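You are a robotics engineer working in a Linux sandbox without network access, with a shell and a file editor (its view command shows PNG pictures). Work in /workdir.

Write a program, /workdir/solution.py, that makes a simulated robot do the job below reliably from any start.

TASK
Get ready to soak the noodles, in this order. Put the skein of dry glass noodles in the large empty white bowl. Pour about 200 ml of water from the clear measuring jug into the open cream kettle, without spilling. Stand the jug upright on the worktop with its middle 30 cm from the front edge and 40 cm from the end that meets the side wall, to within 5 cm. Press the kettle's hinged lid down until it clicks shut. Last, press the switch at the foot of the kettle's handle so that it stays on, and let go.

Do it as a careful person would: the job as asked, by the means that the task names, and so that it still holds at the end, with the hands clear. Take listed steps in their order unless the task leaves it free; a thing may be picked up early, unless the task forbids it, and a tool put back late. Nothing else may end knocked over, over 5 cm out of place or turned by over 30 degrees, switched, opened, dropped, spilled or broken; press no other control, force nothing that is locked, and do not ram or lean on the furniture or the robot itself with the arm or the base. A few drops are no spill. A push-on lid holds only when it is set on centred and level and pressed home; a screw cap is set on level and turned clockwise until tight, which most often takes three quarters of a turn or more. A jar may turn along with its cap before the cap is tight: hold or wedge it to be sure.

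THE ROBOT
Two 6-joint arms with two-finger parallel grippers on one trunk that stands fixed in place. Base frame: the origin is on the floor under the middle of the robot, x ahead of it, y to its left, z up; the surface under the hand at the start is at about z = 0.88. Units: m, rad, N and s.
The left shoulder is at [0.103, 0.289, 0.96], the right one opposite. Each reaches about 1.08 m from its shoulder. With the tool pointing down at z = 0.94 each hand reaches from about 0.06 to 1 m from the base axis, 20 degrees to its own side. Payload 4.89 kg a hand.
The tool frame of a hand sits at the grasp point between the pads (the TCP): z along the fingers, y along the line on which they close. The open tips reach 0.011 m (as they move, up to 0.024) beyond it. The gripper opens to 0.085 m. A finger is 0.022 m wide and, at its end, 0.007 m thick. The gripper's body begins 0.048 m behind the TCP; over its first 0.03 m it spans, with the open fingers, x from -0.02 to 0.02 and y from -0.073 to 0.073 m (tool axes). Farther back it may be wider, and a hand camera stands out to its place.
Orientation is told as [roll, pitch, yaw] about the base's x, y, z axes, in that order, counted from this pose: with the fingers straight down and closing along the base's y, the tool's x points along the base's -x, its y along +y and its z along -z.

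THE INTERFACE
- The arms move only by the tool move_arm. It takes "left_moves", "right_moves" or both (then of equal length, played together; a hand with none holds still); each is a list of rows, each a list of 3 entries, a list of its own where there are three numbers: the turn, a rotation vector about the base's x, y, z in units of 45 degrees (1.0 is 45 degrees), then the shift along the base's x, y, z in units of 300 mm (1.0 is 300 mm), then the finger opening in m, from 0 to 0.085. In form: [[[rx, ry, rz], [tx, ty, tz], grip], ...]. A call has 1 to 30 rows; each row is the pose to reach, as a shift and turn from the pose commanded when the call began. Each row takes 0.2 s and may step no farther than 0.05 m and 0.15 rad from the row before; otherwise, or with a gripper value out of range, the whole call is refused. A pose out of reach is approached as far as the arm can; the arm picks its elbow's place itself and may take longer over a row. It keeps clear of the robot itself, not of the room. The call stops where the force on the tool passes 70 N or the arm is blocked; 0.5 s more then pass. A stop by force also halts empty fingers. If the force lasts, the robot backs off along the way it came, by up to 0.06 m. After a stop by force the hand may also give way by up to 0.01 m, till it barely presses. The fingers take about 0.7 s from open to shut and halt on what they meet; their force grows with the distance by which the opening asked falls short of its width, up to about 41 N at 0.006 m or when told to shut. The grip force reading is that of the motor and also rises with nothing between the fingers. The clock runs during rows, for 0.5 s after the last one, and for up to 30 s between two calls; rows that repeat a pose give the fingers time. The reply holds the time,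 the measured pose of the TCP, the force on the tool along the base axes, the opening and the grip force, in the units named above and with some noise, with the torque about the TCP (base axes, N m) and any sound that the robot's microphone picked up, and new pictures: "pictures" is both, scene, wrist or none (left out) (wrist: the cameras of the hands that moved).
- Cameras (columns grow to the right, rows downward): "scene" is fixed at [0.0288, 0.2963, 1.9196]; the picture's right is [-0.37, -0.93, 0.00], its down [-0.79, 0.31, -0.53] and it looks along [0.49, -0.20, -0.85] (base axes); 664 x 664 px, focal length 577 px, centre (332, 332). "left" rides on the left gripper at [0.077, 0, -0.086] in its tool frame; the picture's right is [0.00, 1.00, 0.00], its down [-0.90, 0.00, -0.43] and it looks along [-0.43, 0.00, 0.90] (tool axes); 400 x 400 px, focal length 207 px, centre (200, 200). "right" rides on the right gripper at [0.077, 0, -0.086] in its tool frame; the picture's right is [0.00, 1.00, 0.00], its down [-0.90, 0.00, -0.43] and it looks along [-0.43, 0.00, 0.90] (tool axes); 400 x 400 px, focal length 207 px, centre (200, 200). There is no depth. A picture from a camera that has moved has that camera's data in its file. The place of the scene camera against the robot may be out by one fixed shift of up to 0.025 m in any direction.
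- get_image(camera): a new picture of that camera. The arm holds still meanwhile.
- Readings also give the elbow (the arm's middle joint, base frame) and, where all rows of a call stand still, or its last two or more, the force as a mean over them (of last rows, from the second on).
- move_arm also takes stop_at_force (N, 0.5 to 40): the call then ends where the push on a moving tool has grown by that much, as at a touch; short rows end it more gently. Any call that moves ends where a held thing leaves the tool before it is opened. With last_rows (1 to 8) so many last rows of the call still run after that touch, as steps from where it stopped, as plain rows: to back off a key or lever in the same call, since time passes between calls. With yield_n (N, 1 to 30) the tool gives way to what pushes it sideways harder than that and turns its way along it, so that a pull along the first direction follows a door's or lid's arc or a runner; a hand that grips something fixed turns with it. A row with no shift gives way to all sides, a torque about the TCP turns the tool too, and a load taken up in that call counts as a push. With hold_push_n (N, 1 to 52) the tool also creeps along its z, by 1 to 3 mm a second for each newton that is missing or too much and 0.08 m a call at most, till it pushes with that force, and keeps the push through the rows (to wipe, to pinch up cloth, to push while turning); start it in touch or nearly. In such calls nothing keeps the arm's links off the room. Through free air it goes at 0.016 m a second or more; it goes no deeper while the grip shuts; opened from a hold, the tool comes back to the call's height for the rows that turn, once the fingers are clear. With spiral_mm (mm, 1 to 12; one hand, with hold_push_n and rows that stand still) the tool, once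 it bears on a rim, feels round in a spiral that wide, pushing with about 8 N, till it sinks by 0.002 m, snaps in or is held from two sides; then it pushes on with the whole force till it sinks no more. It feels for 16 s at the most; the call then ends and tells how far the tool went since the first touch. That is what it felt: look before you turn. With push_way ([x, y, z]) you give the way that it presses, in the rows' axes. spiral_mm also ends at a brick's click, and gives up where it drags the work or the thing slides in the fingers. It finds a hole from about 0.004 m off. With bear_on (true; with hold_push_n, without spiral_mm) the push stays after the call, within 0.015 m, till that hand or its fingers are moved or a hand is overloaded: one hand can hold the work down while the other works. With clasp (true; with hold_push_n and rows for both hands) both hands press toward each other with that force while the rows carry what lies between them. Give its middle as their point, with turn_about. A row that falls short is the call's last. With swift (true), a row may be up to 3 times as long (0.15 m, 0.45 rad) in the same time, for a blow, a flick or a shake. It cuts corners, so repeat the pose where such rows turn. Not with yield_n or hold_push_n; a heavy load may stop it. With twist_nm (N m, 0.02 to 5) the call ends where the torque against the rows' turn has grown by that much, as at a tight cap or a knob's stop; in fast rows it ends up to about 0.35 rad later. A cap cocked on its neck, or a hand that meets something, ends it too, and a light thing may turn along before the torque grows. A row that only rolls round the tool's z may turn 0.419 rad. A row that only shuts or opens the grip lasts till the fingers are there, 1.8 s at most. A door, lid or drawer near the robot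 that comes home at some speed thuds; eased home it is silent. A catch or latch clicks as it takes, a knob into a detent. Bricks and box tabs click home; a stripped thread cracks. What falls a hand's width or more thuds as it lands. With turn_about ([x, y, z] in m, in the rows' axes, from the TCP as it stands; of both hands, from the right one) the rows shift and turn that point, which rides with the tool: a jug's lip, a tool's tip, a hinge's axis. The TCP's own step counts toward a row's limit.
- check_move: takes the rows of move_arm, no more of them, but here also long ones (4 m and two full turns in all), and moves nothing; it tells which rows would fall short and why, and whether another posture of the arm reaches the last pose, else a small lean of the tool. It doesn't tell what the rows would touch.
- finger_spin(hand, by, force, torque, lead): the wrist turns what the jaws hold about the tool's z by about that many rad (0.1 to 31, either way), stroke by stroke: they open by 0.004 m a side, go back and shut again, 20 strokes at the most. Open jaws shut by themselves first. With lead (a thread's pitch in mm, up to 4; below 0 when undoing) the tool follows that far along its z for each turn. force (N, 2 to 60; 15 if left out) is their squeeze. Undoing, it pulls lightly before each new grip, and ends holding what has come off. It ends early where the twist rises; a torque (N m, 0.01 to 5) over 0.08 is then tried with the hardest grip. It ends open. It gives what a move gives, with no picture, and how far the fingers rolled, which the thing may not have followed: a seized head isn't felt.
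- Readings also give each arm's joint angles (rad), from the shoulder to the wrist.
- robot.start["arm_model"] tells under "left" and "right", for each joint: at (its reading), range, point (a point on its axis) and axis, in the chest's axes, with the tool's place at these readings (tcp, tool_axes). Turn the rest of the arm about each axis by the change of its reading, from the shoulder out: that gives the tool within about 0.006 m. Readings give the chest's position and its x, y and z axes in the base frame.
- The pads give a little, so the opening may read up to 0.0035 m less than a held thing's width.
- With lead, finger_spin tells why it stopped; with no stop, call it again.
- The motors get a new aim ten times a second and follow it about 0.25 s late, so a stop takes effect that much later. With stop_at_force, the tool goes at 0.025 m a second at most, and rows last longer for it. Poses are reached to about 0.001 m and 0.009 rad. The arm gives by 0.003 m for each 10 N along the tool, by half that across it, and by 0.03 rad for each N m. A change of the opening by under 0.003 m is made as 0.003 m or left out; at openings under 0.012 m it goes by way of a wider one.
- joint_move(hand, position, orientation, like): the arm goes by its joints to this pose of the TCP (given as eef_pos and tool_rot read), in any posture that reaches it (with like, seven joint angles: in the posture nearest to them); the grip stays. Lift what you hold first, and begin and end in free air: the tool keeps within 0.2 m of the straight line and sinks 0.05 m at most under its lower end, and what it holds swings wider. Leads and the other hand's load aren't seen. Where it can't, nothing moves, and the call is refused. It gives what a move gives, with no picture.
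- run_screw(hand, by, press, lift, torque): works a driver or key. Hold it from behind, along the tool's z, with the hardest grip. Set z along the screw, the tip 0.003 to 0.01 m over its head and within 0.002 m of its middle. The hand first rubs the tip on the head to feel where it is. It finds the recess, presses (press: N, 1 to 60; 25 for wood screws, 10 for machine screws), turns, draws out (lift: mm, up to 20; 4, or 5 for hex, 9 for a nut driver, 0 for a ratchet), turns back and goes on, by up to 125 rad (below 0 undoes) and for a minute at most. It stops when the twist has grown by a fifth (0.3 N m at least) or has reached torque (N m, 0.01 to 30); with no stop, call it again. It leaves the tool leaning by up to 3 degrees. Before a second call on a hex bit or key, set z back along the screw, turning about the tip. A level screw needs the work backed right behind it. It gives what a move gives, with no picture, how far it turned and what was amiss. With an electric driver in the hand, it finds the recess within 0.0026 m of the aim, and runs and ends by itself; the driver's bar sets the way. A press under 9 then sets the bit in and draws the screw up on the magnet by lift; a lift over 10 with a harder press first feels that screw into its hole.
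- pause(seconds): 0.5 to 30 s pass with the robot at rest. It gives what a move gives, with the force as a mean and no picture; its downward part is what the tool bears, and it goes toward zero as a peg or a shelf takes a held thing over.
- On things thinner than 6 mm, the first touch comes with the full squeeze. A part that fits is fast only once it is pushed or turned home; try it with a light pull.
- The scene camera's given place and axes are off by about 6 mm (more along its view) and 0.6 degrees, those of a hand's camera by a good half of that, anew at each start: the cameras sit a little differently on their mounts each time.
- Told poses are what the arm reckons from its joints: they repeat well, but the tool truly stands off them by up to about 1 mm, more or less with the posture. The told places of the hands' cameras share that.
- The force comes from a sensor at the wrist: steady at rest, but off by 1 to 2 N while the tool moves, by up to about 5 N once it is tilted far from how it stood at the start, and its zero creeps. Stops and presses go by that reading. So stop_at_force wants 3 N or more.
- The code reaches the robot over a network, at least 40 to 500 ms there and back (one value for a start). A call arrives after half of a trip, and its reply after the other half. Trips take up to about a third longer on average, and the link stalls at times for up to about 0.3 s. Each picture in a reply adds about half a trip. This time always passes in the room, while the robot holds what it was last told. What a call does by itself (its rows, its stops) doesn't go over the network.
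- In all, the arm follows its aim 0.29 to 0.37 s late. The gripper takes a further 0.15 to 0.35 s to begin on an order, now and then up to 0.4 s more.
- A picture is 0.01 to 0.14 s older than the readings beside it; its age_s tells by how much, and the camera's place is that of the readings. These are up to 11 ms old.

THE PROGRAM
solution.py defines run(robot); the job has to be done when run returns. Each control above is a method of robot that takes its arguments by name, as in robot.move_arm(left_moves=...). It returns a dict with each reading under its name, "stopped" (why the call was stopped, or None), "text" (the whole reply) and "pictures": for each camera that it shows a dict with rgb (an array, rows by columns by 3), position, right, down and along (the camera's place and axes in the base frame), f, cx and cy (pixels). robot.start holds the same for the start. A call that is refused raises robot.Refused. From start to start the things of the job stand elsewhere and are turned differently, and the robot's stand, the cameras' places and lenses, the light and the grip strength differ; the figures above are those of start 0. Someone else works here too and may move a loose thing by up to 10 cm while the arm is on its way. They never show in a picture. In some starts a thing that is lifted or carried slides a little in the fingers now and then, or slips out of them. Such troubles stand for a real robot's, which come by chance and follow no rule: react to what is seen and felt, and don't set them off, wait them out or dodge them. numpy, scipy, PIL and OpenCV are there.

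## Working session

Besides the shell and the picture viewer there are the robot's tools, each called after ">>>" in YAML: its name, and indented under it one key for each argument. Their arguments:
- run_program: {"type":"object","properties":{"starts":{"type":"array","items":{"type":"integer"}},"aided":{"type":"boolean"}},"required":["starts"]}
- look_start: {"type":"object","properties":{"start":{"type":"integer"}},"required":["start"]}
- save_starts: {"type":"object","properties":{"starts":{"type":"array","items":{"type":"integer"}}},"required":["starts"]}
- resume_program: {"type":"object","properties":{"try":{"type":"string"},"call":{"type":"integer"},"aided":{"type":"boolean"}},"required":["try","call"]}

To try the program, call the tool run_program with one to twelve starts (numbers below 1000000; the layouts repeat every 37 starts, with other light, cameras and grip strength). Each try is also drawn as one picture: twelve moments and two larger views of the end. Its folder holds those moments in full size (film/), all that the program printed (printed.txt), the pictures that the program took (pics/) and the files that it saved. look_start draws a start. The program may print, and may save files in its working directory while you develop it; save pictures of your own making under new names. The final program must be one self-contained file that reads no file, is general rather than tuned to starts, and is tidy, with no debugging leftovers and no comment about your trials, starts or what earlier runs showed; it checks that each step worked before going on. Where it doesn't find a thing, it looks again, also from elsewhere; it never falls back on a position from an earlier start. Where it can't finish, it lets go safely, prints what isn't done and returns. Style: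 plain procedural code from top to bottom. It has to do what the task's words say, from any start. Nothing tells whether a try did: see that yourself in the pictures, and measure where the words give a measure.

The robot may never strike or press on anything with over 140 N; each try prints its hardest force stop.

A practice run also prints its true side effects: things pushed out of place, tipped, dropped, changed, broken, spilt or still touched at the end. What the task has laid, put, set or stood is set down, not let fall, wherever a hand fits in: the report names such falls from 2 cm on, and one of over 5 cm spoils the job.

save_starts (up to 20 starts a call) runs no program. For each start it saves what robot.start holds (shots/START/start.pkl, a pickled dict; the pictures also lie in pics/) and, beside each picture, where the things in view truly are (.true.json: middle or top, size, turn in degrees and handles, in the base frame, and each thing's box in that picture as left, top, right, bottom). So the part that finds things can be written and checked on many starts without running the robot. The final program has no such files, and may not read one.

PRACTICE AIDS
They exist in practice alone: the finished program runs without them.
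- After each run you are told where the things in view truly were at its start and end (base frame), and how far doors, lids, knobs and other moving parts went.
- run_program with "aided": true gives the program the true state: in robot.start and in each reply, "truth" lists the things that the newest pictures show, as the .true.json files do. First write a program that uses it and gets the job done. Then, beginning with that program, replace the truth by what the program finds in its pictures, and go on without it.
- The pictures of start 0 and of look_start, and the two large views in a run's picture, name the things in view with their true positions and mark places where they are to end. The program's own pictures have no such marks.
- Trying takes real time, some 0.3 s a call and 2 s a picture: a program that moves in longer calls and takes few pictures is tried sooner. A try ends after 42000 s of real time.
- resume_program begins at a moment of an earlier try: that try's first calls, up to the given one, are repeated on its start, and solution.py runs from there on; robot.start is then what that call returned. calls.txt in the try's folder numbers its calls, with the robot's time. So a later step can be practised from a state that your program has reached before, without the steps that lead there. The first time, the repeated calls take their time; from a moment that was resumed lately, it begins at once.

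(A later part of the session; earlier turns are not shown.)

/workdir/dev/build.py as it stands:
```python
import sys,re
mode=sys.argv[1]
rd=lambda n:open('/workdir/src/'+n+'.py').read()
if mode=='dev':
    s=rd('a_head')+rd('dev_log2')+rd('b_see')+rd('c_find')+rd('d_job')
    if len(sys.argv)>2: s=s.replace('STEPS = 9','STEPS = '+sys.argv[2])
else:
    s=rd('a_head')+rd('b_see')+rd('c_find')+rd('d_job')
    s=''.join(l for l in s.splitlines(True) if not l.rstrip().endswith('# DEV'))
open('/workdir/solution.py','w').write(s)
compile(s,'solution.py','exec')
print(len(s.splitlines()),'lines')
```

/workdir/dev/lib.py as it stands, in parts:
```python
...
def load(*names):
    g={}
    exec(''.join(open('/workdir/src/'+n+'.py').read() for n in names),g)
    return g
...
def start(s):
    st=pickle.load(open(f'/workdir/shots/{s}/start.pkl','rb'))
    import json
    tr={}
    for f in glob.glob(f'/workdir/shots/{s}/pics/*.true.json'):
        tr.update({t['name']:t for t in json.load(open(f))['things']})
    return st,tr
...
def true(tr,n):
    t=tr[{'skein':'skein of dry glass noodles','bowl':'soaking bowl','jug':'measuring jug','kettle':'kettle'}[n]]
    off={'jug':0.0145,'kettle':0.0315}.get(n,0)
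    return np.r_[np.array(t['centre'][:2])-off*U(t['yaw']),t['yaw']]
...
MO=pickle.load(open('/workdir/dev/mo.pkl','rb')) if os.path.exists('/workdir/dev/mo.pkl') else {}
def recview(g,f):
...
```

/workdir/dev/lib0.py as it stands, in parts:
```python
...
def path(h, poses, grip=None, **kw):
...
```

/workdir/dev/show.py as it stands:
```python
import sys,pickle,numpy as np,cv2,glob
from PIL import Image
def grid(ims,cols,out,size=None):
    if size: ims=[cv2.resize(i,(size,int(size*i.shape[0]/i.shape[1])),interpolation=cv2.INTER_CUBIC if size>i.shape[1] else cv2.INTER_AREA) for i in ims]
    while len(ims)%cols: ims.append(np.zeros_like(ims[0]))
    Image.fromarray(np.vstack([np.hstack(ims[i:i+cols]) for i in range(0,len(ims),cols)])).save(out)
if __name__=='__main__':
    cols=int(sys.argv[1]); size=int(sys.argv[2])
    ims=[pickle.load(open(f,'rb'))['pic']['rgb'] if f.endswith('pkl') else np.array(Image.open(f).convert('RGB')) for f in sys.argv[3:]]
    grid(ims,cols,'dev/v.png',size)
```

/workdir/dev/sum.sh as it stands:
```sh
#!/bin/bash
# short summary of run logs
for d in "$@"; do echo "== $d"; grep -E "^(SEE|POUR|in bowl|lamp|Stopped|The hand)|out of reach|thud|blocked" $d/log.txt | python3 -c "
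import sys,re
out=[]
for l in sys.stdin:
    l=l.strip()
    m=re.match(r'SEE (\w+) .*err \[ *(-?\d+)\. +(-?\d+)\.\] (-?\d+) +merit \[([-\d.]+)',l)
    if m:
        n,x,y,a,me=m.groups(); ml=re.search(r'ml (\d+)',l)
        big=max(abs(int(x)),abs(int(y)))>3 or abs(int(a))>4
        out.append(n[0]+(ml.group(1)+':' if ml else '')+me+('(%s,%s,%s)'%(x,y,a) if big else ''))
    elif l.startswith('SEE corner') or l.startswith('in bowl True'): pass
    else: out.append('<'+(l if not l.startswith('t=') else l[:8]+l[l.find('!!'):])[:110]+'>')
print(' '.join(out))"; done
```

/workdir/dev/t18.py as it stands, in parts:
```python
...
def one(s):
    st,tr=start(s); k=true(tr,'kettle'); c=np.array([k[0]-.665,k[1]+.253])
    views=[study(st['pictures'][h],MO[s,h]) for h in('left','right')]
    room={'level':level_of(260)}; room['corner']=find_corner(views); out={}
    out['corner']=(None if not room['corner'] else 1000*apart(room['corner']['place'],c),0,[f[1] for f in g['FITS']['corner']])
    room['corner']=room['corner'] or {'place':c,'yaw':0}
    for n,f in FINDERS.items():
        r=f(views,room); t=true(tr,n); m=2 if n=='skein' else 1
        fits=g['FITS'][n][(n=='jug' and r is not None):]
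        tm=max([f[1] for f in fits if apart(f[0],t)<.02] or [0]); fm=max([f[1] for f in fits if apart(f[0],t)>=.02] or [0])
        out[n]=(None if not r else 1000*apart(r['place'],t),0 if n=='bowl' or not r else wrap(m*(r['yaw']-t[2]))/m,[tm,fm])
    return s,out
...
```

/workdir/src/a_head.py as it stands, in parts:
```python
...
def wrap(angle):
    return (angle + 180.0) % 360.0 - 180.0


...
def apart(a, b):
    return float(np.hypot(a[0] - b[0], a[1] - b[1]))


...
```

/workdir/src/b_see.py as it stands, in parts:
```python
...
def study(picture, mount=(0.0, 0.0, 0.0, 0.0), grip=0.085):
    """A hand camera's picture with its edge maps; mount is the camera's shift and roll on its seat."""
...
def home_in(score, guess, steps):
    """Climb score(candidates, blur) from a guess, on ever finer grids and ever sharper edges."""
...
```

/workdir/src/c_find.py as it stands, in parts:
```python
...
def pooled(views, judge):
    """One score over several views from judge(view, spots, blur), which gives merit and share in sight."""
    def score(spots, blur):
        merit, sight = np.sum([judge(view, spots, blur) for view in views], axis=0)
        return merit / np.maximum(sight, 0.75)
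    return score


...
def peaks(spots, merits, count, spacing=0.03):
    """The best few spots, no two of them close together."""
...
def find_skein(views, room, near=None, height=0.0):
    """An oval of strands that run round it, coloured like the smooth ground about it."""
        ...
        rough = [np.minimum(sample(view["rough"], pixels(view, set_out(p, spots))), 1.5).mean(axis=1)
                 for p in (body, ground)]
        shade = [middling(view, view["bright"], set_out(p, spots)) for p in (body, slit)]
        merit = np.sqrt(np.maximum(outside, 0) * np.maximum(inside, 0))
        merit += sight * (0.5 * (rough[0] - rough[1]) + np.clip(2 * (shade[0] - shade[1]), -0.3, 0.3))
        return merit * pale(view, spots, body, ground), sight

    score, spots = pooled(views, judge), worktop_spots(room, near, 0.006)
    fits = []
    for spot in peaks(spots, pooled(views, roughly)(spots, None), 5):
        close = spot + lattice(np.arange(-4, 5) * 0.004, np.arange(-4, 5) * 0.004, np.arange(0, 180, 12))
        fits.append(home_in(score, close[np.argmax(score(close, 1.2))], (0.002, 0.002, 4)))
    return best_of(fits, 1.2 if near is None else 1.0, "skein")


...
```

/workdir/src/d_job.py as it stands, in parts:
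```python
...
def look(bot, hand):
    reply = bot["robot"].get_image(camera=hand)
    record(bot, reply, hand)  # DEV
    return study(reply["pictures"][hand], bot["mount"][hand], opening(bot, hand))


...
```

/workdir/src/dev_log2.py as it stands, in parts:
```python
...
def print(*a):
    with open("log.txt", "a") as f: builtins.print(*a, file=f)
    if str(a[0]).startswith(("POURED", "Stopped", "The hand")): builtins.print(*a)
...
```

View /workdir/dev/v.png

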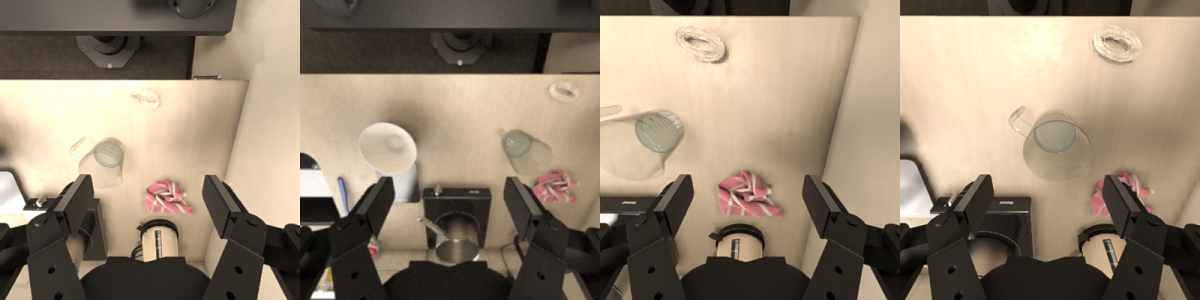

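```bash
cd /workdir/dev && cat > t21.py <<'E'
from lib import *
src=''.join(open('/workdir/src/'+n+'.py').read() for n in('a_head','b_see','c_find'))
src=src.replace("    fits = []\n    for spot in peaks(spots, pooled(views, roughly)","    DBG.update(locals())\n    fits = []\n    for spot in peaks(spots, pooled(views, roughly)")
g={'DBG':{}}; exec(src,g); globals().update(g)
def dbg(views,tr,c):
    r=find_skein(views,{'corner':{'place':c}}); D=g['DBG']; t=true(tr,'skein')
    ro=pooled(views,D['roughly'])(D['spots'],None); pk=peaks(D['spots'],ro,12)
    rank=[i for i,p in enumerate(pk) if apart(p,t)<.022]
    sp,m=home_in(D['score'],t,(.002,.002,4))
    print(r is not None,'rank',rank,'rough near',ro[np.linalg.norm(D['spots'][:,:2]-t[:2],axis=1)<.015].max().round(2),'top',np.sort(ro)[-1].round(2),'merit',round(m,2),'pale',[(float(D['pale'](v,sp[None],D['body'],D['ground'])[0].round(2)),float(D['pale'](v,sp[None],D['disc'],D['beyond'])[0].round(2))) for v in views],[ (np.round(f[0][:2]-t[:2],3).tolist(),round(f[1],2)) for f in g['FITS']['skein'][:3]])
d='../runs/015_start100/'
V=[recview(g,f) for f in sorted(glob.glob(d+'v0[1-4]*.png'))]; k=true(V[0][1],'kettle'); c=np.array([k[0]-.665,k[1]+.253])
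dbg([V[0][0],V[1][0]],V[0][1],c); dbg([V[2][0]],V[0][1],c); dbg([V[3][0]],V[0][1],c)
for s in(12,35,49):
    st,tr=start(s); k=true(tr,'kettle'); c=np.array([k[0]-.665,k[1]+.253])
    dbg([study(st['pictures'][h],MO[s,h]) for h in('left','right')],tr,c)
E
python t21.py
```

```text
False rank [4] rough near 0.93 top 1.4 merit 1.06 pale [(0.9900000095367432, 0.7099999785423279), (1.0, 1.0)] [([0.001, 0.003], 1.06), ([-0.017, 0.295], 0.91), ([0.294, -0.901], 0.42)]
False rank [9] rough near 1.35 top 1.6 merit 1.39 pale [(1.0, 1.0)] [([0.15, -0.114], 1.05), ([0.01, 0.006], 0.93), ([0.154, -0.186], 0.71)]
True rank [1, 4] rough near 1.43 top 1.72 merit 1.72 pale [(1.0, 1.0)] [([0.001, 0.001], 1.72), ([0.001, 0.001], 1.72), ([0.177, -0.468], 0.66)]
True rank [3] rough near 1.46 top 1.74 merit 1.39 pale [(1.0, 1.0), (1.0, 1.0)] [([0.0, -0.001], 1.36), ([0.109, 0.119], 0.82), ([0.109, 0.119], 0.82)]
False rank [] rough near 0.92 top 1.44 merit 1.53 pale [(1.0, 1.0), (1.0, 1.0)] [([-0.22, 0.248], 1.02), ([-0.247, 0.249], 0.99), ([0.063, -0.696], 0.85)]
False rank [7] rough near 1.33 top 1.71 merit 1.14 pale [(1.0, 1.0), (0.0, 0.0)] [([0.11, 0.117], 0.98), ([0.113, 0.12], 0.95), ([0.114, -0.372], 0.83)]
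```

```bash
cd /workdir && python - <<'E'
p='src/c_find.py'; s=open(p).read()
s=s.replace('''    fits = []
    for spot in peaks(spots, pooled(views, roughly)(spots, None), 5):''','''    if room.get("jug"):
        spots = spots[np.linalg.norm(spots[:, :2] - room["jug"]["place"], axis=1) > 0.07]
    fits = []
    for spot in peaks(spots, pooled(views, roughly)(spots, None), 14 if near is None else 7):''')
open(p,'w').write(s)
E
cd dev && sed -i 's/r=f(views,room); t=/t0=time.time(); r=room[n]=f(views,room); t=/' t18.py && python t18.py | grep -A1 skein; cat > t22.py <<'E'
# skein finder on recorded near views
from lib import *
g=load('a_head','b_see','c_find'); globals().update(g)
R={}
for f in sorted(glob.glob('../runs/01[2-9]*/v*_skein*.png')+glob.glob('../runs/0[2-9]*/v*_skein*.png')):
    if 'in_bowl' in f: continue
    v,tr,d=recview(g,f)
    if 'skein of dry glass noodles' not in tr: continue
    t0=pickle.load(open(os.path.dirname(f)+'/v01_start.pkl','rb'))['truth']; k=true(t0,'kettle'); t=true(tr,'skein')
    T=time.time()
    r=find_skein([v],{'corner':{'place':np.array([k[0]-.665,k[1]+.253])},'jug':{'place':true(t0,'jug')[:2]}},None if 'search' in f else t[:2]+[.01,.01]); F=g['FITS']['skein']
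    R.setdefault(f.split('_',2)[-1][:-4],[]).append([1000*apart(F[0][0],t),abs(wrap(2*(F[0][0][2]-t[2]))/2),F[0][1],max([q[1] for q in F if apart(q[0],t)>.03] or [0]),time.time()-T])
np.set_printoptions(precision=2,suppress=True,linewidth=150)
for k,v in R.items(): print(k,len(v),np.min(v,0),np.max(v,0))
E
python t22.py
```

```text
skein err med 2.3 max 7.5 true merit [1.12 1.36 1.55] false [1.03 1.15 1.38]
   bad [(49, None, 0, [1.12, 1.03])]
close_skein190 19 [0.31 0.   1.37 0.52 0.2 ] [3.56 4.84 1.91 0.91 0.24]
close_skein075 5 [1.19 1.16 1.18 0.59 0.21] [4.29 3.48 1.76 0.76 0.24]
search_skein 5 [1.24 0.32 1.36 0.96 0.49] [3.47 2.64 1.81 1.14 0.53]
close_skein095 14 [0.26 0.2  1.29 0.59 0.2 ] [10.37  4.2   1.75  0.96  0.22]
```

```bash
cd /workdir && python dev/build.py dev
```

```text
1204 lines
```

>>> run_program:
  starts: [3,112,113,115,119,121,122,126,128,129,130,133]
  aided: true

```text
start 3: the program ran to its end; ended at 233 s after 101 calls; force stops 0; side effects: none; picture: runs/016_start3/film.png
truly, at the start (base frame, m): skein of dry glass noodles middle [0.45, 0.248, 0.895], turned -50.0 degrees; soaking bowl middle [0.461, -0.206, 0.922], turned -86.0 degrees; measuring jug middle [0.602, 0.067, 0.952], turned 153.0 degrees; kettle middle [1.025, 0.317, 0.994], turned -70.0 degrees; worktop left of the sink top [0.55, -0.1, 0.88], turned -90.0 degrees; kettle lid middle [1.033, 0.297, 1.152], turned to 82.0 degrees (shut 0.0, open 82.0); kettle switch middle [0.942, 0.262, 0.918], turned to 0.0 degrees (shut 0.0, open 14.0)
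truly, at the end (base frame, m): skein of dry glass noodles middle [0.462, -0.207, 0.926], turned -51.0 degrees; soaking bowl middle [0.461, -0.206, 0.922], turned -86.0 degrees; measuring jug middle [0.645, 0.208, 0.952], turned 107.0 degrees; kettle middle [1.025, 0.317, 0.994], turned -70.0 degrees; kettle lid middle [1.016, 0.344, 1.095], turned to -0.0 degrees (shut 0.0, open 82.0); kettle switch middle [0.943, 0.262, 0.909], turned to 14.0 degrees (shut 0.0, open 14.0)
truly, parts that move: kettle lid turns from 0 (shut) to 82 (open) degrees: 82 at the start, -0 to 82 on the way, -0 at the end; kettle switch turns from 0 (shut) to 14 (open) degrees: 0 at the start, 0 to 14 on the way, 14 at the end; induction plate heat dial turns from 210 (shut) to 0 (open) degrees: 210 at the start, 210 to 210 on the way, 210 at the end; second top drawer slides from 0 (shut) to 475 (open) mm: 0 at the start, 0 to 0 on the way, 0 at the end; kitchen scale tare button slides from 0 (shut) to 2 (open) mm: -0 at the start, -0 to -0 on the way, -0 at the end; second second drawer slides from 0 (shut) to 475 (open) mm: 0 at the start, 0 to 0 on the way, 0 at the end
POURED 199 of 301

start 112: the program ran to its end; ended at 249 s after 99 calls; force stops 0; side effects: none; picture: runs/016_start112/film.png
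truly, at the start (base frame, m): skein of dry glass noodles middle [0.592, 0.178, 0.895], turned -15.0 degrees; soaking bowl middle [0.445, -0.26, 0.922], turned 169.0 degrees; measuring jug middle [0.328, 0.042, 0.952], turned -136.0 degrees; kettle middle [0.925, 0.317, 0.994], turned -70.0 degrees; worktop left of the sink top [0.45, -0.1, 0.88], turned -90.0 degrees; kettle lid middle [0.933, 0.297, 1.152], turned to 82.0 degrees (shut 0.0, open 82.0); kettle switch middle [0.842, 0.262, 0.918], turned to 0.0 degrees (shut 0.0, open 14.0)
truly, at the end (base frame, m): skein of dry glass noodles middle [0.446, -0.26, 0.926], turned -45.0 degrees; soaking bowl middle [0.445, -0.26, 0.922], turned 169.0 degrees; measuring jug middle [0.55, 0.209, 0.952], turned 107.0 degrees; kettle middle [0.925, 0.317, 0.994], turned -70.0 degrees; kettle lid middle [0.916, 0.344, 1.095], turned to -0.0 degrees (shut 0.0, open 82.0); kettle switch middle [0.843, 0.262, 0.909], turned to 14.0 degrees (shut 0.0, open 14.0)
truly, parts that move: kettle lid turns from 0 (shut) to 82 (open) degrees: 82 at the start, -0 to 82 on the way, -0 at the end; kettle switch turns from 0 (shut) to 14 (open) degrees: 0 at the start, 0 to 14 on the way, 14 at the end; induction plate heat dial turns from 210 (shut) to 0 (open) degrees: 210 at the start, 210 to 210 on the way, 210 at the end; kitchen scale tare button slides from 0 (shut) to 2 (open) mm: -0 at the start, -0 to -0 on the way, -0 at the end; second second drawer slides from 0 (shut) to 475 (open) mm: 0 at the start, 0 to 0 on the way, 0 at the end; second top drawer slides from 0 (shut) to 475 (open) mm: 0 at the start, 0 to 0 on the way, 0 at the end
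POURED 198 of 315

start 113: the program ran to its end; ended at 242 s after 86 calls; force stops 0; side effects: none; picture: runs/016_start113/film.png
truly, at the start (base frame, m): skein of dry glass noodles middle [0.481, 0.325, 0.895], turned -32.0 degrees; soaking bowl middle [0.488, -0.23, 0.922], turned -66.0 degrees; measuring jug middle [0.59, 0.143, 0.952], turned 91.0 degrees; kettle middle [0.975, 0.317, 0.994], turned -70.0 degrees; worktop left of the sink top [0.5, -0.1, 0.88], turned -90.0 degrees; kettle lid middle [0.983, 0.297, 1.152], turned to 82.0 degrees (shut 0.0, open 82.0); kettle switch middle [0.892, 0.262, 0.918], turned to 0.0 degrees (shut 0.0, open 14.0)
truly, at the end (base frame, m): skein of dry glass noodles middle [0.488, -0.23, 0.926], turned -47.0 degrees; soaking bowl middle [0.488, -0.23, 0.922], turned -66.0 degrees; measuring jug middle [0.596, 0.204, 0.952], turned 109.0 degrees; kettle middle [0.975, 0.317, 0.994], turned -70.0 degrees; kettle lid middle [0.966, 0.344, 1.095], turned to -0.0 degrees (shut 0.0, open 82.0); kettle switch middle [0.893, 0.262, 0.909], turned to 14.0 degrees (shut 0.0, open 14.0)
truly, parts that move: kettle lid turns from 0 (shut) to 82 (open) degrees: 82 at the start, -0 to 82 on the way, -0 at the end; kettle switch turns from 0 (shut) to 14 (open) degrees: 0 at the start, 0 to 14 on the way, 14 at the end; induction plate heat dial turns from 210 (shut) to 0 (open) degrees: 210 at the start, 210 to 210 on the way, 210 at the end; kitchen scale tare button slides from 0 (shut) to 2 (open) mm: -0 at the start, -0 to -0 on the way, -0 at the end
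POURED 202 of 288

start 115: the program ran to its end; ended at 240 s after 99 calls; force stops 0; side effects: none; picture: runs/016_start115/film.png
truly, at the start (base frame, m): skein of dry glass noodles middle [0.372, 0.121, 0.895], turned -82.0 degrees; soaking bowl middle [0.461, -0.296, 0.922], turned 63.0 degrees; measuring jug middle [0.519, 0.095, 0.952], turned 84.0 degrees; kettle middle [0.925, 0.317, 0.994], turned -70.0 degrees; worktop left of the sink top [0.45, -0.1, 0.88], turned -90.0 degrees; kettle lid middle [0.933, 0.297, 1.152], turned to 82.0 degrees (shut 0.0, open 82.0); kettle switch middle [0.842, 0.262, 0.918], turned to 0.0 degrees (shut 0.0, open 14.0)
truly, at the end (base frame, m): skein of dry glass noodles middle [0.461, -0.296, 0.926], turned 172.0 degrees; soaking bowl middle [0.461, -0.296, 0.922], turned 63.0 degrees; measuring jug middle [0.545, 0.21, 0.952], turned 107.0 degrees; kettle middle [0.925, 0.317, 0.994], turned -70.0 degrees; worktop left of the sink top [0.45, -0.1, 0.88], turned -90.0 degrees; kettle lid middle [0.916, 0.344, 1.095], turned to -0.0 degrees (shut 0.0, open 82.0); kettle switch middle [0.843, 0.262, 0.909], turned to 14.0 degrees (shut 0.0, open 14.0)
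truly, parts that move: kettle lid turns from 0 (shut) to 82 (open) degrees: 82 at the start, -0 to 82 on the way, -0 at the end; kettle switch turns from 0 (shut) to 14 (open) degrees: 0 at the start, 0 to 14 on the way, 14 at the end; induction plate heat dial turns from 210 (shut) to 0 (open) degrees: 210 at the start, 210 to 210 on the way, 210 at the end; kitchen scale tare button slides from 0 (shut) to 2 (open) mm: -0 at the start, -0 to -0 on the way, -0 at the end
POURED 192 of 262

start 119: the program ran to its end; ended at 249 s after 99 calls; force stops 0; side effects: none; picture: runs/016_start119/film.png
truly, at the start (base frame, m): skein of dry glass noodles middle [0.406, 0.267, 0.895], turned -111.0 degrees; soaking bowl middle [0.355, -0.303, 0.922], turned 89.0 degrees; measuring jug middle [0.529, -0.008, 0.952], turned 80.0 degrees; kettle middle [0.925, 0.317, 0.994], turned -70.0 degrees; worktop left of the sink top [0.45, -0.1, 0.88], turned -90.0 degrees; kettle lid middle [0.933, 0.297, 1.152], turned to 82.0 degrees (shut 0.0, open 82.0); kettle switch middle [0.842, 0.262, 0.918], turned to 0.0 degrees (shut 0.0, open 14.0)
truly, at the end (base frame, m): skein of dry glass noodles middle [0.357, -0.303, 0.926], turned 179.0 degrees; soaking bowl middle [0.355, -0.303, 0.922], turned 89.0 degrees; measuring jug middle [0.547, 0.21, 0.952], turned 110.0 degrees; kettle middle [0.925, 0.317, 0.994], turned -70.0 degrees; worktop left of the sink top [0.45, -0.1, 0.88], turned -90.0 degrees; kettle lid middle [0.916, 0.344, 1.095], turned to -0.0 degrees (shut 0.0, open 82.0); kettle switch middle [0.843, 0.263, 0.909], turned to 14.0 degrees (shut 0.0, open 14.0)
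truly, parts that move: kettle lid turns from 0 (shut) to 82 (open) degrees: 82 at the start, -0 to 82 on the way, -0 at the end; kettle switch turns from 0 (shut) to 14 (open) degrees: 0 at the start, 0 to 14 on the way, 14 at the end; induction plate heat dial turns from 210 (shut) to 0 (open) degrees: 210 at the start, 210 to 210 on the way, 210 at the end; kitchen scale tare button slides from 0 (shut) to 2 (open) mm: -0 at the start, -0 to -0 on the way, -0 at the end
POURED 193 of 278

start 121: the program ran to its end; ended at 259 s after 100 calls; force stops 0; side effects: none; picture: runs/016_start121/film.png
truly, at the start (base frame, m): skein of dry glass noodles middle [0.42, 0.324, 0.895], turned -90.0 degrees; soaking bowl middle [0.53, -0.054, 0.922], turned -86.0 degrees; measuring jug middle [0.448, 0.167, 0.952], turned -24.0 degrees; kettle middle [0.975, 0.317, 0.994], turned -70.0 degrees; worktop left of the sink top [0.5, -0.1, 0.88], turned -90.0 degrees; kettle lid middle [0.983, 0.297, 1.152], turned to 82.0 degrees (shut 0.0, open 82.0); kettle switch middle [0.892, 0.262, 0.918], turned to 0.0 degrees (shut 0.0, open 14.0)
truly, at the end (base frame, m): skein of dry glass noodles middle [0.53, -0.055, 0.926], turned -26.0 degrees; soaking bowl middle [0.53, -0.054, 0.922], turned -86.0 degrees; kettle middle [0.975, 0.317, 0.994], turned -70.0 degrees; worktop left of the sink top [0.5, -0.1, 0.88], turned -90.0 degrees; kettle lid middle [0.966, 0.344, 1.095], turned to -0.0 degrees (shut 0.0, open 82.0); kettle switch middle [0.893, 0.262, 0.909], turned to 14.0 degrees (shut 0.0, open 14.0)
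truly, parts that move: kettle lid turns from 0 (shut) to 82 (open) degrees: 82 at the start, -0 to 82 on the way, -0 at the end; kettle switch turns from 0 (shut) to 14 (open) degrees: 0 at the start, 0 to 14 on the way, 14 at the end; induction plate heat dial turns from 210 (shut) to 0 (open) degrees: 210 at the start, 210 to 210 on the way, 210 at the end; kitchen scale tare button slides from 0 (shut) to 2 (open) mm: -0 at the start, -0 to -0 on the way, -0 at the end; second top drawer slides from 0 (shut) to 475 (open) mm: 0 at the start, 0 to 0 on the way, 0 at the end; second second drawer slides from 0 (shut) to 475 (open) mm: 0 at the start, 0 to 0 on the way, 0 at the end
POURED 192 of 276

start 122: the program ran to its end; ended at 102 s after 44 calls; force stops 0; side effects: none; picture: runs/016_start122/film.png
truly, at the start (base frame, m): skein of dry glass noodles middle [0.357, 0.324, 0.895], turned 141.0 degrees; soaking bowl middle [0.336, -0.131, 0.922], turned -163.0 degrees; measuring jug middle [0.407, 0.114, 0.952], turned 99.0 degrees; kettle middle [0.925, 0.317, 0.994], turned -70.0 degrees; worktop left of the sink top [0.45, -0.1, 0.88], turned -90.0 degrees; kettle lid middle [0.933, 0.297, 1.152], turned to 82.0 degrees (shut 0.0, open 82.0); kettle switch middle [0.842, 0.262, 0.918], turned to 0.0 degrees (shut 0.0, open 14.0)
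truly, at the end (base frame, m): skein of dry glass noodles middle [0.335, -0.132, 0.926], turned 133.0 degrees; soaking bowl middle [0.336, -0.131, 0.922], turned -163.0 degrees; measuring jug middle [0.407, 0.114, 0.952], turned 99.0 degrees; kettle middle [0.925, 0.317, 0.994], turned -70.0 degrees; worktop left of the sink top [0.45, -0.1, 0.88], turned -90.0 degrees; kettle lid middle [0.933, 0.297, 1.152], turned to 82.0 degrees (shut 0.0, open 82.0); kettle switch middle [0.842, 0.262, 0.918], turned to 0.0 degrees (shut 0.0, open 14.0)
truly, parts that move: kettle lid turns from 0 (shut) to 82 (open) degrees: 82 at the start, 82 to 82 on the way, 82 at the end; kettle switch turns from 0 (shut) to 14 (open) degrees: 0 at the start, 0 to 0 on the way, 0 at the end; induction plate heat dial turns from 210 (shut) to 0 (open) degrees: 210 at the start, 210 to 210 on the way, 210 at the end; kitchen scale tare button slides from 0 (shut) to 2 (open) mm: -0 at the start, -0 to -0 on the way, -0 at the end
Stopped: the jug isn't seen at one place twice. Not done: water into the kettle, jug to its place, lid shut, kettle switched on.

start 126: the program ran to its end; ended at 263 s after 104 calls; force stops 0; side effects: none; picture: runs/016_start126/film.png
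truly, at the start (base frame, m): skein of dry glass noodles middle [0.354, 0.248, 0.895], turned -100.0 degrees; soaking bowl middle [0.358, -0.366, 0.922], turned 74.0 degrees; measuring jug middle [0.354, 0.065, 0.952], turned -33.0 degrees; kettle middle [0.925, 0.317, 0.994], turned -70.0 degrees; worktop left of the sink top [0.45, -0.1, 0.88], turned -90.0 degrees; kettle lid middle [0.933, 0.297, 1.152], turned to 82.0 degrees (shut 0.0, open 82.0); kettle switch middle [0.842, 0.262, 0.918], turned to 0.0 degrees (shut 0.0, open 14.0)
truly, at the end (base frame, m): skein of dry glass noodles middle [0.361, -0.369, 0.926], turned -10.0 degrees; soaking bowl middle [0.362, -0.369, 0.922], turned 79.0 degrees; kettle middle [0.925, 0.317, 0.994], turned -70.0 degrees; worktop left of the sink top [0.45, -0.1, 0.88], turned -90.0 degrees; kettle lid middle [0.916, 0.344, 1.095], turned to -0.0 degrees (shut 0.0, open 82.0); kettle switch middle [0.843, 0.262, 0.909], turned to 14.0 degrees (shut 0.0, open 14.0)
truly, parts that move: kettle lid turns from 0 (shut) to 82 (open) degrees: 82 at the start, -0 to 82 on the way, -0 at the end; kettle switch turns from 0 (shut) to 14 (open) degrees: 0 at the start, 0 to 14 on the way, 14 at the end; kitchen scale tare button slides from 0 (shut) to 2 (open) mm: -0 at the start, -0 to -0 on the way, -0 at the end; induction plate heat dial turns from 210 (shut) to 0 (open) degrees: 210 at the start, 210 to 210 on the way, 210 at the end
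POURED 197 of 298

start 128: the program ran to its end; ended at 238 s after 98 calls; force stops 0; side effects: none; picture: runs/016_start128/film.png
truly, at the start (base frame, m): skein of dry glass noodles middle [0.317, 0.274, 0.895], turned -134.0 degrees; soaking bowl middle [0.431, -0.159, 0.922], turned -81.0 degrees; measuring jug middle [0.47, 0.085, 0.952], turned 57.0 degrees; kettle middle [0.925, 0.317, 0.994], turned -70.0 degrees; worktop left of the sink top [0.45, -0.1, 0.88], turned -90.0 degrees; kettle lid middle [0.933, 0.297, 1.152], turned to 82.0 degrees (shut 0.0, open 82.0); kettle switch middle [0.842, 0.262, 0.918], turned to 0.0 degrees (shut 0.0, open 14.0)
truly, at the end (base frame, m): skein of dry glass noodles middle [0.432, -0.161, 0.926], turned 140.0 degrees; soaking bowl middle [0.431, -0.159, 0.922], turned -81.0 degrees; measuring jug middle [0.547, 0.208, 0.952], turned 107.0 degrees; kettle middle [0.925, 0.317, 0.994], turned -70.0 degrees; worktop left of the sink top [0.45, -0.1, 0.88], turned -90.0 degrees; kettle lid middle [0.916, 0.344, 1.095], turned to -0.0 degrees (shut 0.0, open 82.0); kettle switch middle [0.843, 0.262, 0.909], turned to 14.0 degrees (shut 0.0, open 14.0)
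truly, parts that move: kettle lid turns from 0 (shut) to 82 (open) degrees: 82 at the start, -0 to 82 on the way, -0 at the end; kettle switch turns from 0 (shut) to 14 (open) degrees: 0 at the start, 0 to 14 on the way, 14 at the end; induction plate heat dial turns from 210 (shut) to 0 (open) degrees: 210 at the start, 210 to 210 on the way, 210 at the end; kitchen scale tare button slides from 0 (shut) to 2 (open) mm: -0 at the start, -0 to -0 on the way, -0 at the end; second top drawer slides from 0 (shut) to 475 (open) mm: 0 at the start, 0 to 0 on the way, 0 at the end; second second drawer slides from 0 (shut) to 475 (open) mm: 0 at the start, 0 to 0 on the way, 0 at the end
POURED 199 of 295

start 129: the program ran to its end; ended at 240 s after 102 calls; force stops 0; side effects: none; picture: runs/016_start129/film.png
truly, at the start (base frame, m): skein of dry glass noodles middle [0.509, 0.215, 0.895], turned 150.0 degrees; soaking bowl middle [0.489, -0.21, 0.922], turned 61.0 degrees; measuring jug middle [0.54, 0.012, 0.952], turned -179.0 degrees; kettle middle [1.025, 0.317, 0.994], turned -70.0 degrees; worktop left of the sink top [0.55, -0.1, 0.88], turned -90.0 degrees; kettle lid middle [1.033, 0.297, 1.152], turned to 82.0 degrees (shut 0.0, open 82.0); kettle switch middle [0.942, 0.262, 0.918], turned to 0.0 degrees (shut 0.0, open 14.0)
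truly, at the end (base frame, m): skein of dry glass noodles middle [0.488, -0.211, 0.926], turned 136.0 degrees; soaking bowl middle [0.489, -0.21, 0.922], turned 61.0 degrees; measuring jug middle [0.641, 0.202, 0.952], turned 107.0 degrees; kettle middle [1.025, 0.317, 0.994], turned -70.0 degrees; kettle lid middle [1.016, 0.344, 1.095], turned to -0.0 degrees (shut 0.0, open 82.0); kettle switch middle [0.943, 0.262, 0.909], turned to 14.0 degrees (shut 0.0, open 14.0)
truly, parts that move: kettle lid turns from 0 (shut) to 82 (open) degrees: 82 at the start, -0 to 82 on the way, -0 at the end; kettle switch turns from 0 (shut) to 14 (open) degrees: 0 at the start, 0 to 14 on the way, 14 at the end; induction plate heat dial turns from 210 (shut) to 0 (open) degrees: 210 at the start, 210 to 210 on the way, 210 at the end; second top drawer slides from 0 (shut) to 475 (open) mm: 0 at the start, 0 to 0 on the way, 0 at the end; kitchen scale tare button slides from 0 (shut) to 2 (open) mm: -0 at the start, -0 to -0 on the way, -0 at the end; second second drawer slides from 0 (shut) to 475 (open) mm: 0 at the start, 0 to 0 on the way, 0 at the end
POURED 189 of 266

start 130: the program ran to its end; ended at 240 s after 99 calls; force stops 0; side effects: none; picture: runs/016_start130/film.png
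truly, at the start (base frame, m): skein of dry glass noodles middle [0.416, 0.292, 0.895], turned 107.0 degrees; soaking bowl middle [0.405, -0.176, 0.922], turned -107.0 degrees; measuring jug middle [0.393, 0.1, 0.952], turned -41.0 degrees; kettle middle [0.925, 0.317, 0.994], turned -70.0 degrees; worktop left of the sink top [0.45, -0.1, 0.88], turned -90.0 degrees; kettle lid middle [0.933, 0.297, 1.152], turned to 82.0 degrees (shut 0.0, open 82.0); kettle switch middle [0.842, 0.262, 0.918], turned to 0.0 degrees (shut 0.0, open 14.0)
truly, at the end (base frame, m): skein of dry glass noodles middle [0.406, -0.179, 0.926], turned 137.0 degrees; soaking bowl middle [0.405, -0.176, 0.922], turned -107.0 degrees; measuring jug middle [0.547, 0.209, 0.952], turned 108.0 degrees; kettle middle [0.925, 0.317, 0.994], turned -70.0 degrees; worktop left of the sink top [0.45, -0.1, 0.88], turned -90.0 degrees; kettle lid middle [0.916, 0.344, 1.095], turned to -0.0 degrees (shut 0.0, open 82.0); kettle switch middle [0.843, 0.262, 0.909], turned to 14.0 degrees (shut 0.0, open 14.0)
truly, parts that move: kettle lid turns from 0 (shut) to 82 (open) degrees: 82 at the start, -0 to 82 on the way, -0 at the end; kettle switch turns from 0 (shut) to 14 (open) degrees: 0 at the start, 0 to 14 on the way, 14 at the end; induction plate heat dial turns from 210 (shut) to 0 (open) degrees: 210 at the start, 210 to 210 on the way, 210 at the end; second top drawer slides from 0 (shut) to 475 (open) mm: 0 at the start, 0 to 0 on the way, 0 at the end; kitchen scale tare button slides from 0 (shut) to 2 (open) mm: -0 at the start, -0 to -0 on the way, -0 at the end; second second drawer slides from 0 (shut) to 475 (open) mm: 0 at the start, 0 to 0 on the way, 0 at the end
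POURED 204 of 290

start 133: the program ran to its end; ended at 252 s after 98 calls; force stops 0; side effects: none; picture: runs/016_start133/film.png
truly, at the start (base frame, m): skein of dry glass noodles middle [0.468, 0.337, 0.895], turned 133.0 degrees; soaking bowl middle [0.502, -0.247, 0.922], turned -137.0 degrees; measuring jug middle [0.44, 0.021, 0.952], turned -133.0 degrees; kettle middle [0.975, 0.367, 0.994], turned -70.0 degrees; worktop left of the sink top [0.5, -0.05, 0.88], turned -90.0 degrees; kettle lid middle [0.983, 0.347, 1.152], turned to 82.0 degrees (shut 0.0, open 82.0); kettle switch middle [0.892, 0.312, 0.918], turned to 0.0 degrees (shut 0.0, open 14.0)
truly, at the end (base frame, m): skein of dry glass noodles middle [0.501, -0.248, 0.926], turned 139.0 degrees; soaking bowl middle [0.502, -0.247, 0.922], turned -137.0 degrees; measuring jug middle [0.597, 0.258, 0.952], turned 109.0 degrees; kettle middle [0.975, 0.367, 0.994], turned -70.0 degrees; worktop left of the sink top [0.5, -0.05, 0.88], turned -90.0 degrees; kettle lid middle [0.966, 0.394, 1.095], turned to -0.0 degrees (shut 0.0, open 82.0); kettle switch middle [0.893, 0.313, 0.909], turned to 14.0 degrees (shut 0.0, open 14.0)
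truly, parts that move: kettle lid turns from 0 (shut) to 82 (open) degrees: 82 at the start, -0 to 82 on the way, -0 at the end; kettle switch turns from 0 (shut) to 14 (open) degrees: 0 at the start, 0 to 14 on the way, 14 at the end; induction plate heat dial turns from 210 (shut) to 0 (open) degrees: 210 at the start, 210 to 210 on the way, 210 at the end; kitchen scale tare button slides from 0 (shut) to 2 (open) mm: -0 at the start, -0 to -0 on the way, -0 at the end
POURED 187 of 266
```

```bash
cd /workdir; dev/sum.sh runs/016_* | cut -c1-420; cd dev; python t20.py 016 | cut -c1-200; cd ..; python dev/show.py 4 300 $(ls runs/016_start122/v*jug*.png | head -5) $(ls runs/016_start126/v*skein0*.png runs/016_start126/v*bowl*.png| tail -3)
```

```text
== runs/016_start112
b1.73 j1.21 s1.46 k1.69(7,4,-0) j1.76 s1.66 s1.34 b2.28 b2.03 k1.59 j1.78 j1.1 j1.75 l315:1.83 l314:1.56 <POUR water 315 keep 115 first 59.2 last 70.2 extra 0.0> k1.55 j1.91 l117:2.01 <POURED 198 of 315> k1.56 k1.6 <lamp True 0.80041504 click>
== runs/016_start113
b1.74 j0.88 s1.42 k1.17 j1.55 s1.8 s1.77 b1.81 b1.52 k1.61 j1.56 l288:1.67 l289:1.35 <POUR water 288 keep 88 first 60.5 last 72.2 extra 0.0> k1.7 j1.69 l86:1.68 <POURED 202 of 288> k1.63 k1.58 <lamp True 0.75768566 click>
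== runs/016_start115
b1.99 j1.15 s1.43 k1.98 j1.56 s1.54 s1.61 b2.03 b1.67 k1.67 j1.6 j1.45 j1.58 l262:1.99 l262:1.66 <POUR water 262 keep 62 first 61.8 last 74.2 extra 0.0> k1.88 j1.84 l70:1.98 <POURED 192 of 262> k1.76 k1.66 <lamp True 0.8369174 click>
== runs/016_start119
b2.37 j0.97 s1.57(-4,1,-2) k1.79 j1.55 s1.69 s1.36 b1.87 b1.45 k1.75 j1.49 j1.38 j2.02 l278:1.8 l280:1.54 <POUR water 278 keep 78 first 61.0 last 72.9 extra 0.0> k1.92 j1.82 l85:1.87 <POURED 193 of 278> k1.78 k1.76 <lamp True 0.90432596 click>
== runs/016_start121
b2.22 j1.45 s1.41 k1.85(5,1,-1) j1.8 s1.22(-3,-4,5) s1.43 b2.09 b1.69 k1.63 j1.8 j1.08 j1.78 l276:1.88 l274:1.88 <POUR water 276 keep 76 first 61.1 last 73.1 extra 0.0> k1.73 j2.03 l83:2.05 <POURED 192 of 276> k1.65 k1.75 <lamp True 0.79305553 click>
== runs/016_start122
b1.99 j1.42 s1.43 k1.63 j1.68 s1.99 s1.68 b1.56 b1.73 k1.8 j1.67 j1.03(1,-3,-174) j1.26 j1.04(1,-3,-172) j1.41 j1.01(1,-3,-174) <Stopped: the jug isn't seen at one place twice. Not done: water into the kettle, jug to its place, lid shut, k>
== runs/016_start126
b1.72 <SEE jug NONE  merit [0.57, 0.47, 0.35]> <SEE jug NONE  merit [0.4, 0.3, 0.14]> j1.51 s1.4 k1.77 j1.4 s1.61 s1.38 b1.22 b0.77 k1.69 j1.39 j1.1 j1.56 l298:1.63 l299:1.53 <POUR water 298 keep 98 first 60.0 last 71.4 extra 0.0> k1.81 j1.69 l102:1.8 <POURED 197 of 298> k1.66 k1.71 <lamp True 0.76577663 click>
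== runs/016_start128
b2.07 j1.33 s1.39(-1,6,3) k1.76(2,-6,-1) j1.53 s1.57 s1.35(-1,-4,-4) b2.13 b1.41 k1.63 j1.51 j1.16 j1.54 l295:1.92 l291:1.61 <POUR water 295 keep 95 first 60.2 last 71.6 extra 0.0> k1.71 j1.82 l96:1.94 <POURED 199 of 295> k1.58 k1.68 <lamp True 0.8484249 click>
== runs/016_start129
b1.62(-0,4,0) j0.83(-3,2,-121) s1.22 k1.13 j1.68 j1.7 s1.73 s1.61 b1.86 b1.29 k1.67 j1.71 j0.99 j1.57 l266:1.71 l260:1.53 <POUR water 266 keep 66 first 61.6 last 73.8 extra 0.0> k1.75 j1.73 l77:1.72 <POURED 189 of 266> k1.69 k1.66 <lamp True 0.8680897 click>
== runs/016_start130
b2.81(0,4,0) j1.34 s1.49 k1.52(-5,4,-0) j1.43 s1.63 s1.67(-2,4,1) b1.74 b1.3 k1.66 j1.44 j1.23 j1.45 l290:1.69 l291:1.48 <POUR water 290 keep 90 first 60.4 last 72.0 extra 0.0> k1.72(-4,-1,-0) j1.55 l86:1.68 <POURED 204 of 290> k1.62 k1.59 <lamp True 0.85558844 click>
== runs/016_start133
b1.88 j1.28 s1.52 k1.36 j1.84 s1.56 s1.7 b2.4 b1.75 k1.68 j1.88 j1.1 j1.85 l266:1.83 l262:1.65 <POUR water 266 keep 66 first 61.6 last 73.9 extra 0.0> k1.77 j1.94 l78:1.93 <POURED 187 of 266> k1.75 k1.77 <lamp True 0.9080038 click>
== runs/016_start3
b2.15 j0.75(-3,-1,-23) s1.54 k1.0 j1.57 j1.54 s1.69 s1.53 b1.45 b1.32 k1.57 j1.61 j0.97 j1.39 l301:1.46 l298:1.28 <POUR water 301 keep 101 first 59.9 last 71.2 extra 0.0> k1.7 j1.46 l102:1.62 <POURED 199 of 301> k1.57 k1.53 <lamp True 0.89861774 click>
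016_start112 (198, 242) sk[1, 0, 10] sk[0, 0, 10] jug[14, -80, 20] jug[14, -80, 19] jug[14, -80, 20]
016_start113 (202, 166) sk[1, 1, 10] sk[2, 0, 9] jug[18, -80, 21] jug[18, -80, 21] jug[18, -79, 21]
016_start115 (192, 189) sk[-1, 0, 9] sk[-1, -1, 10] jug[12, -79, 20] jug[13, -79, 20] jug[13, -79, 20]
016_start119 (193, 173) sk[-2, -1, 10] sk[-2, 0, 9] jug[13, -80, 20] jug[13, -79, 20] jug[12, -80, 20]
016_start121 (192, 194) sk[0, 0, 10] sk[1, 0, 11] jug[16, -80, 19] jug[16, -80, 19] jug[16, -80, 19]
016_start122 None sk[-1, 0, 9] sk[0, 0, 9]
016_start126 (197, 224) sk[1, 0, 9] sk[1, 0, 9] jug[14, -79, 20] jug[14, -79, 20] jug[13, -80, 20]
016_start128 (199, 194) sk[-3, 0, 14] sk[-2, 0, 13] jug[13, -79, 21] jug[13, -80, 20] jug[24, -79, 28]
016_start129 (189, 201) sk[-1, -1, 10] sk[-1, -1, 10] jug[20, -81, 25] jug[19, -80, 25] jug[20, -81, 24]
016_start130 (204, 222) sk[-4, 0, 10] sk[-4, -1, 10] jug[13, -80, 21] jug[13, -80, 20] jug[14, -80, 21]
016_start133 (187, 206) sk[0, 0, 11] sk[0, 0, 11] jug[14, -80, 20] jug[13, -79, 20] jug[15, -80, 21]
016_start3 (199, 224) sk[-1, -1, 9] sk[-1, 0, 9] jug[14, -80, 20] jug[15, -80, 20] jug[19, -80, 22]
```

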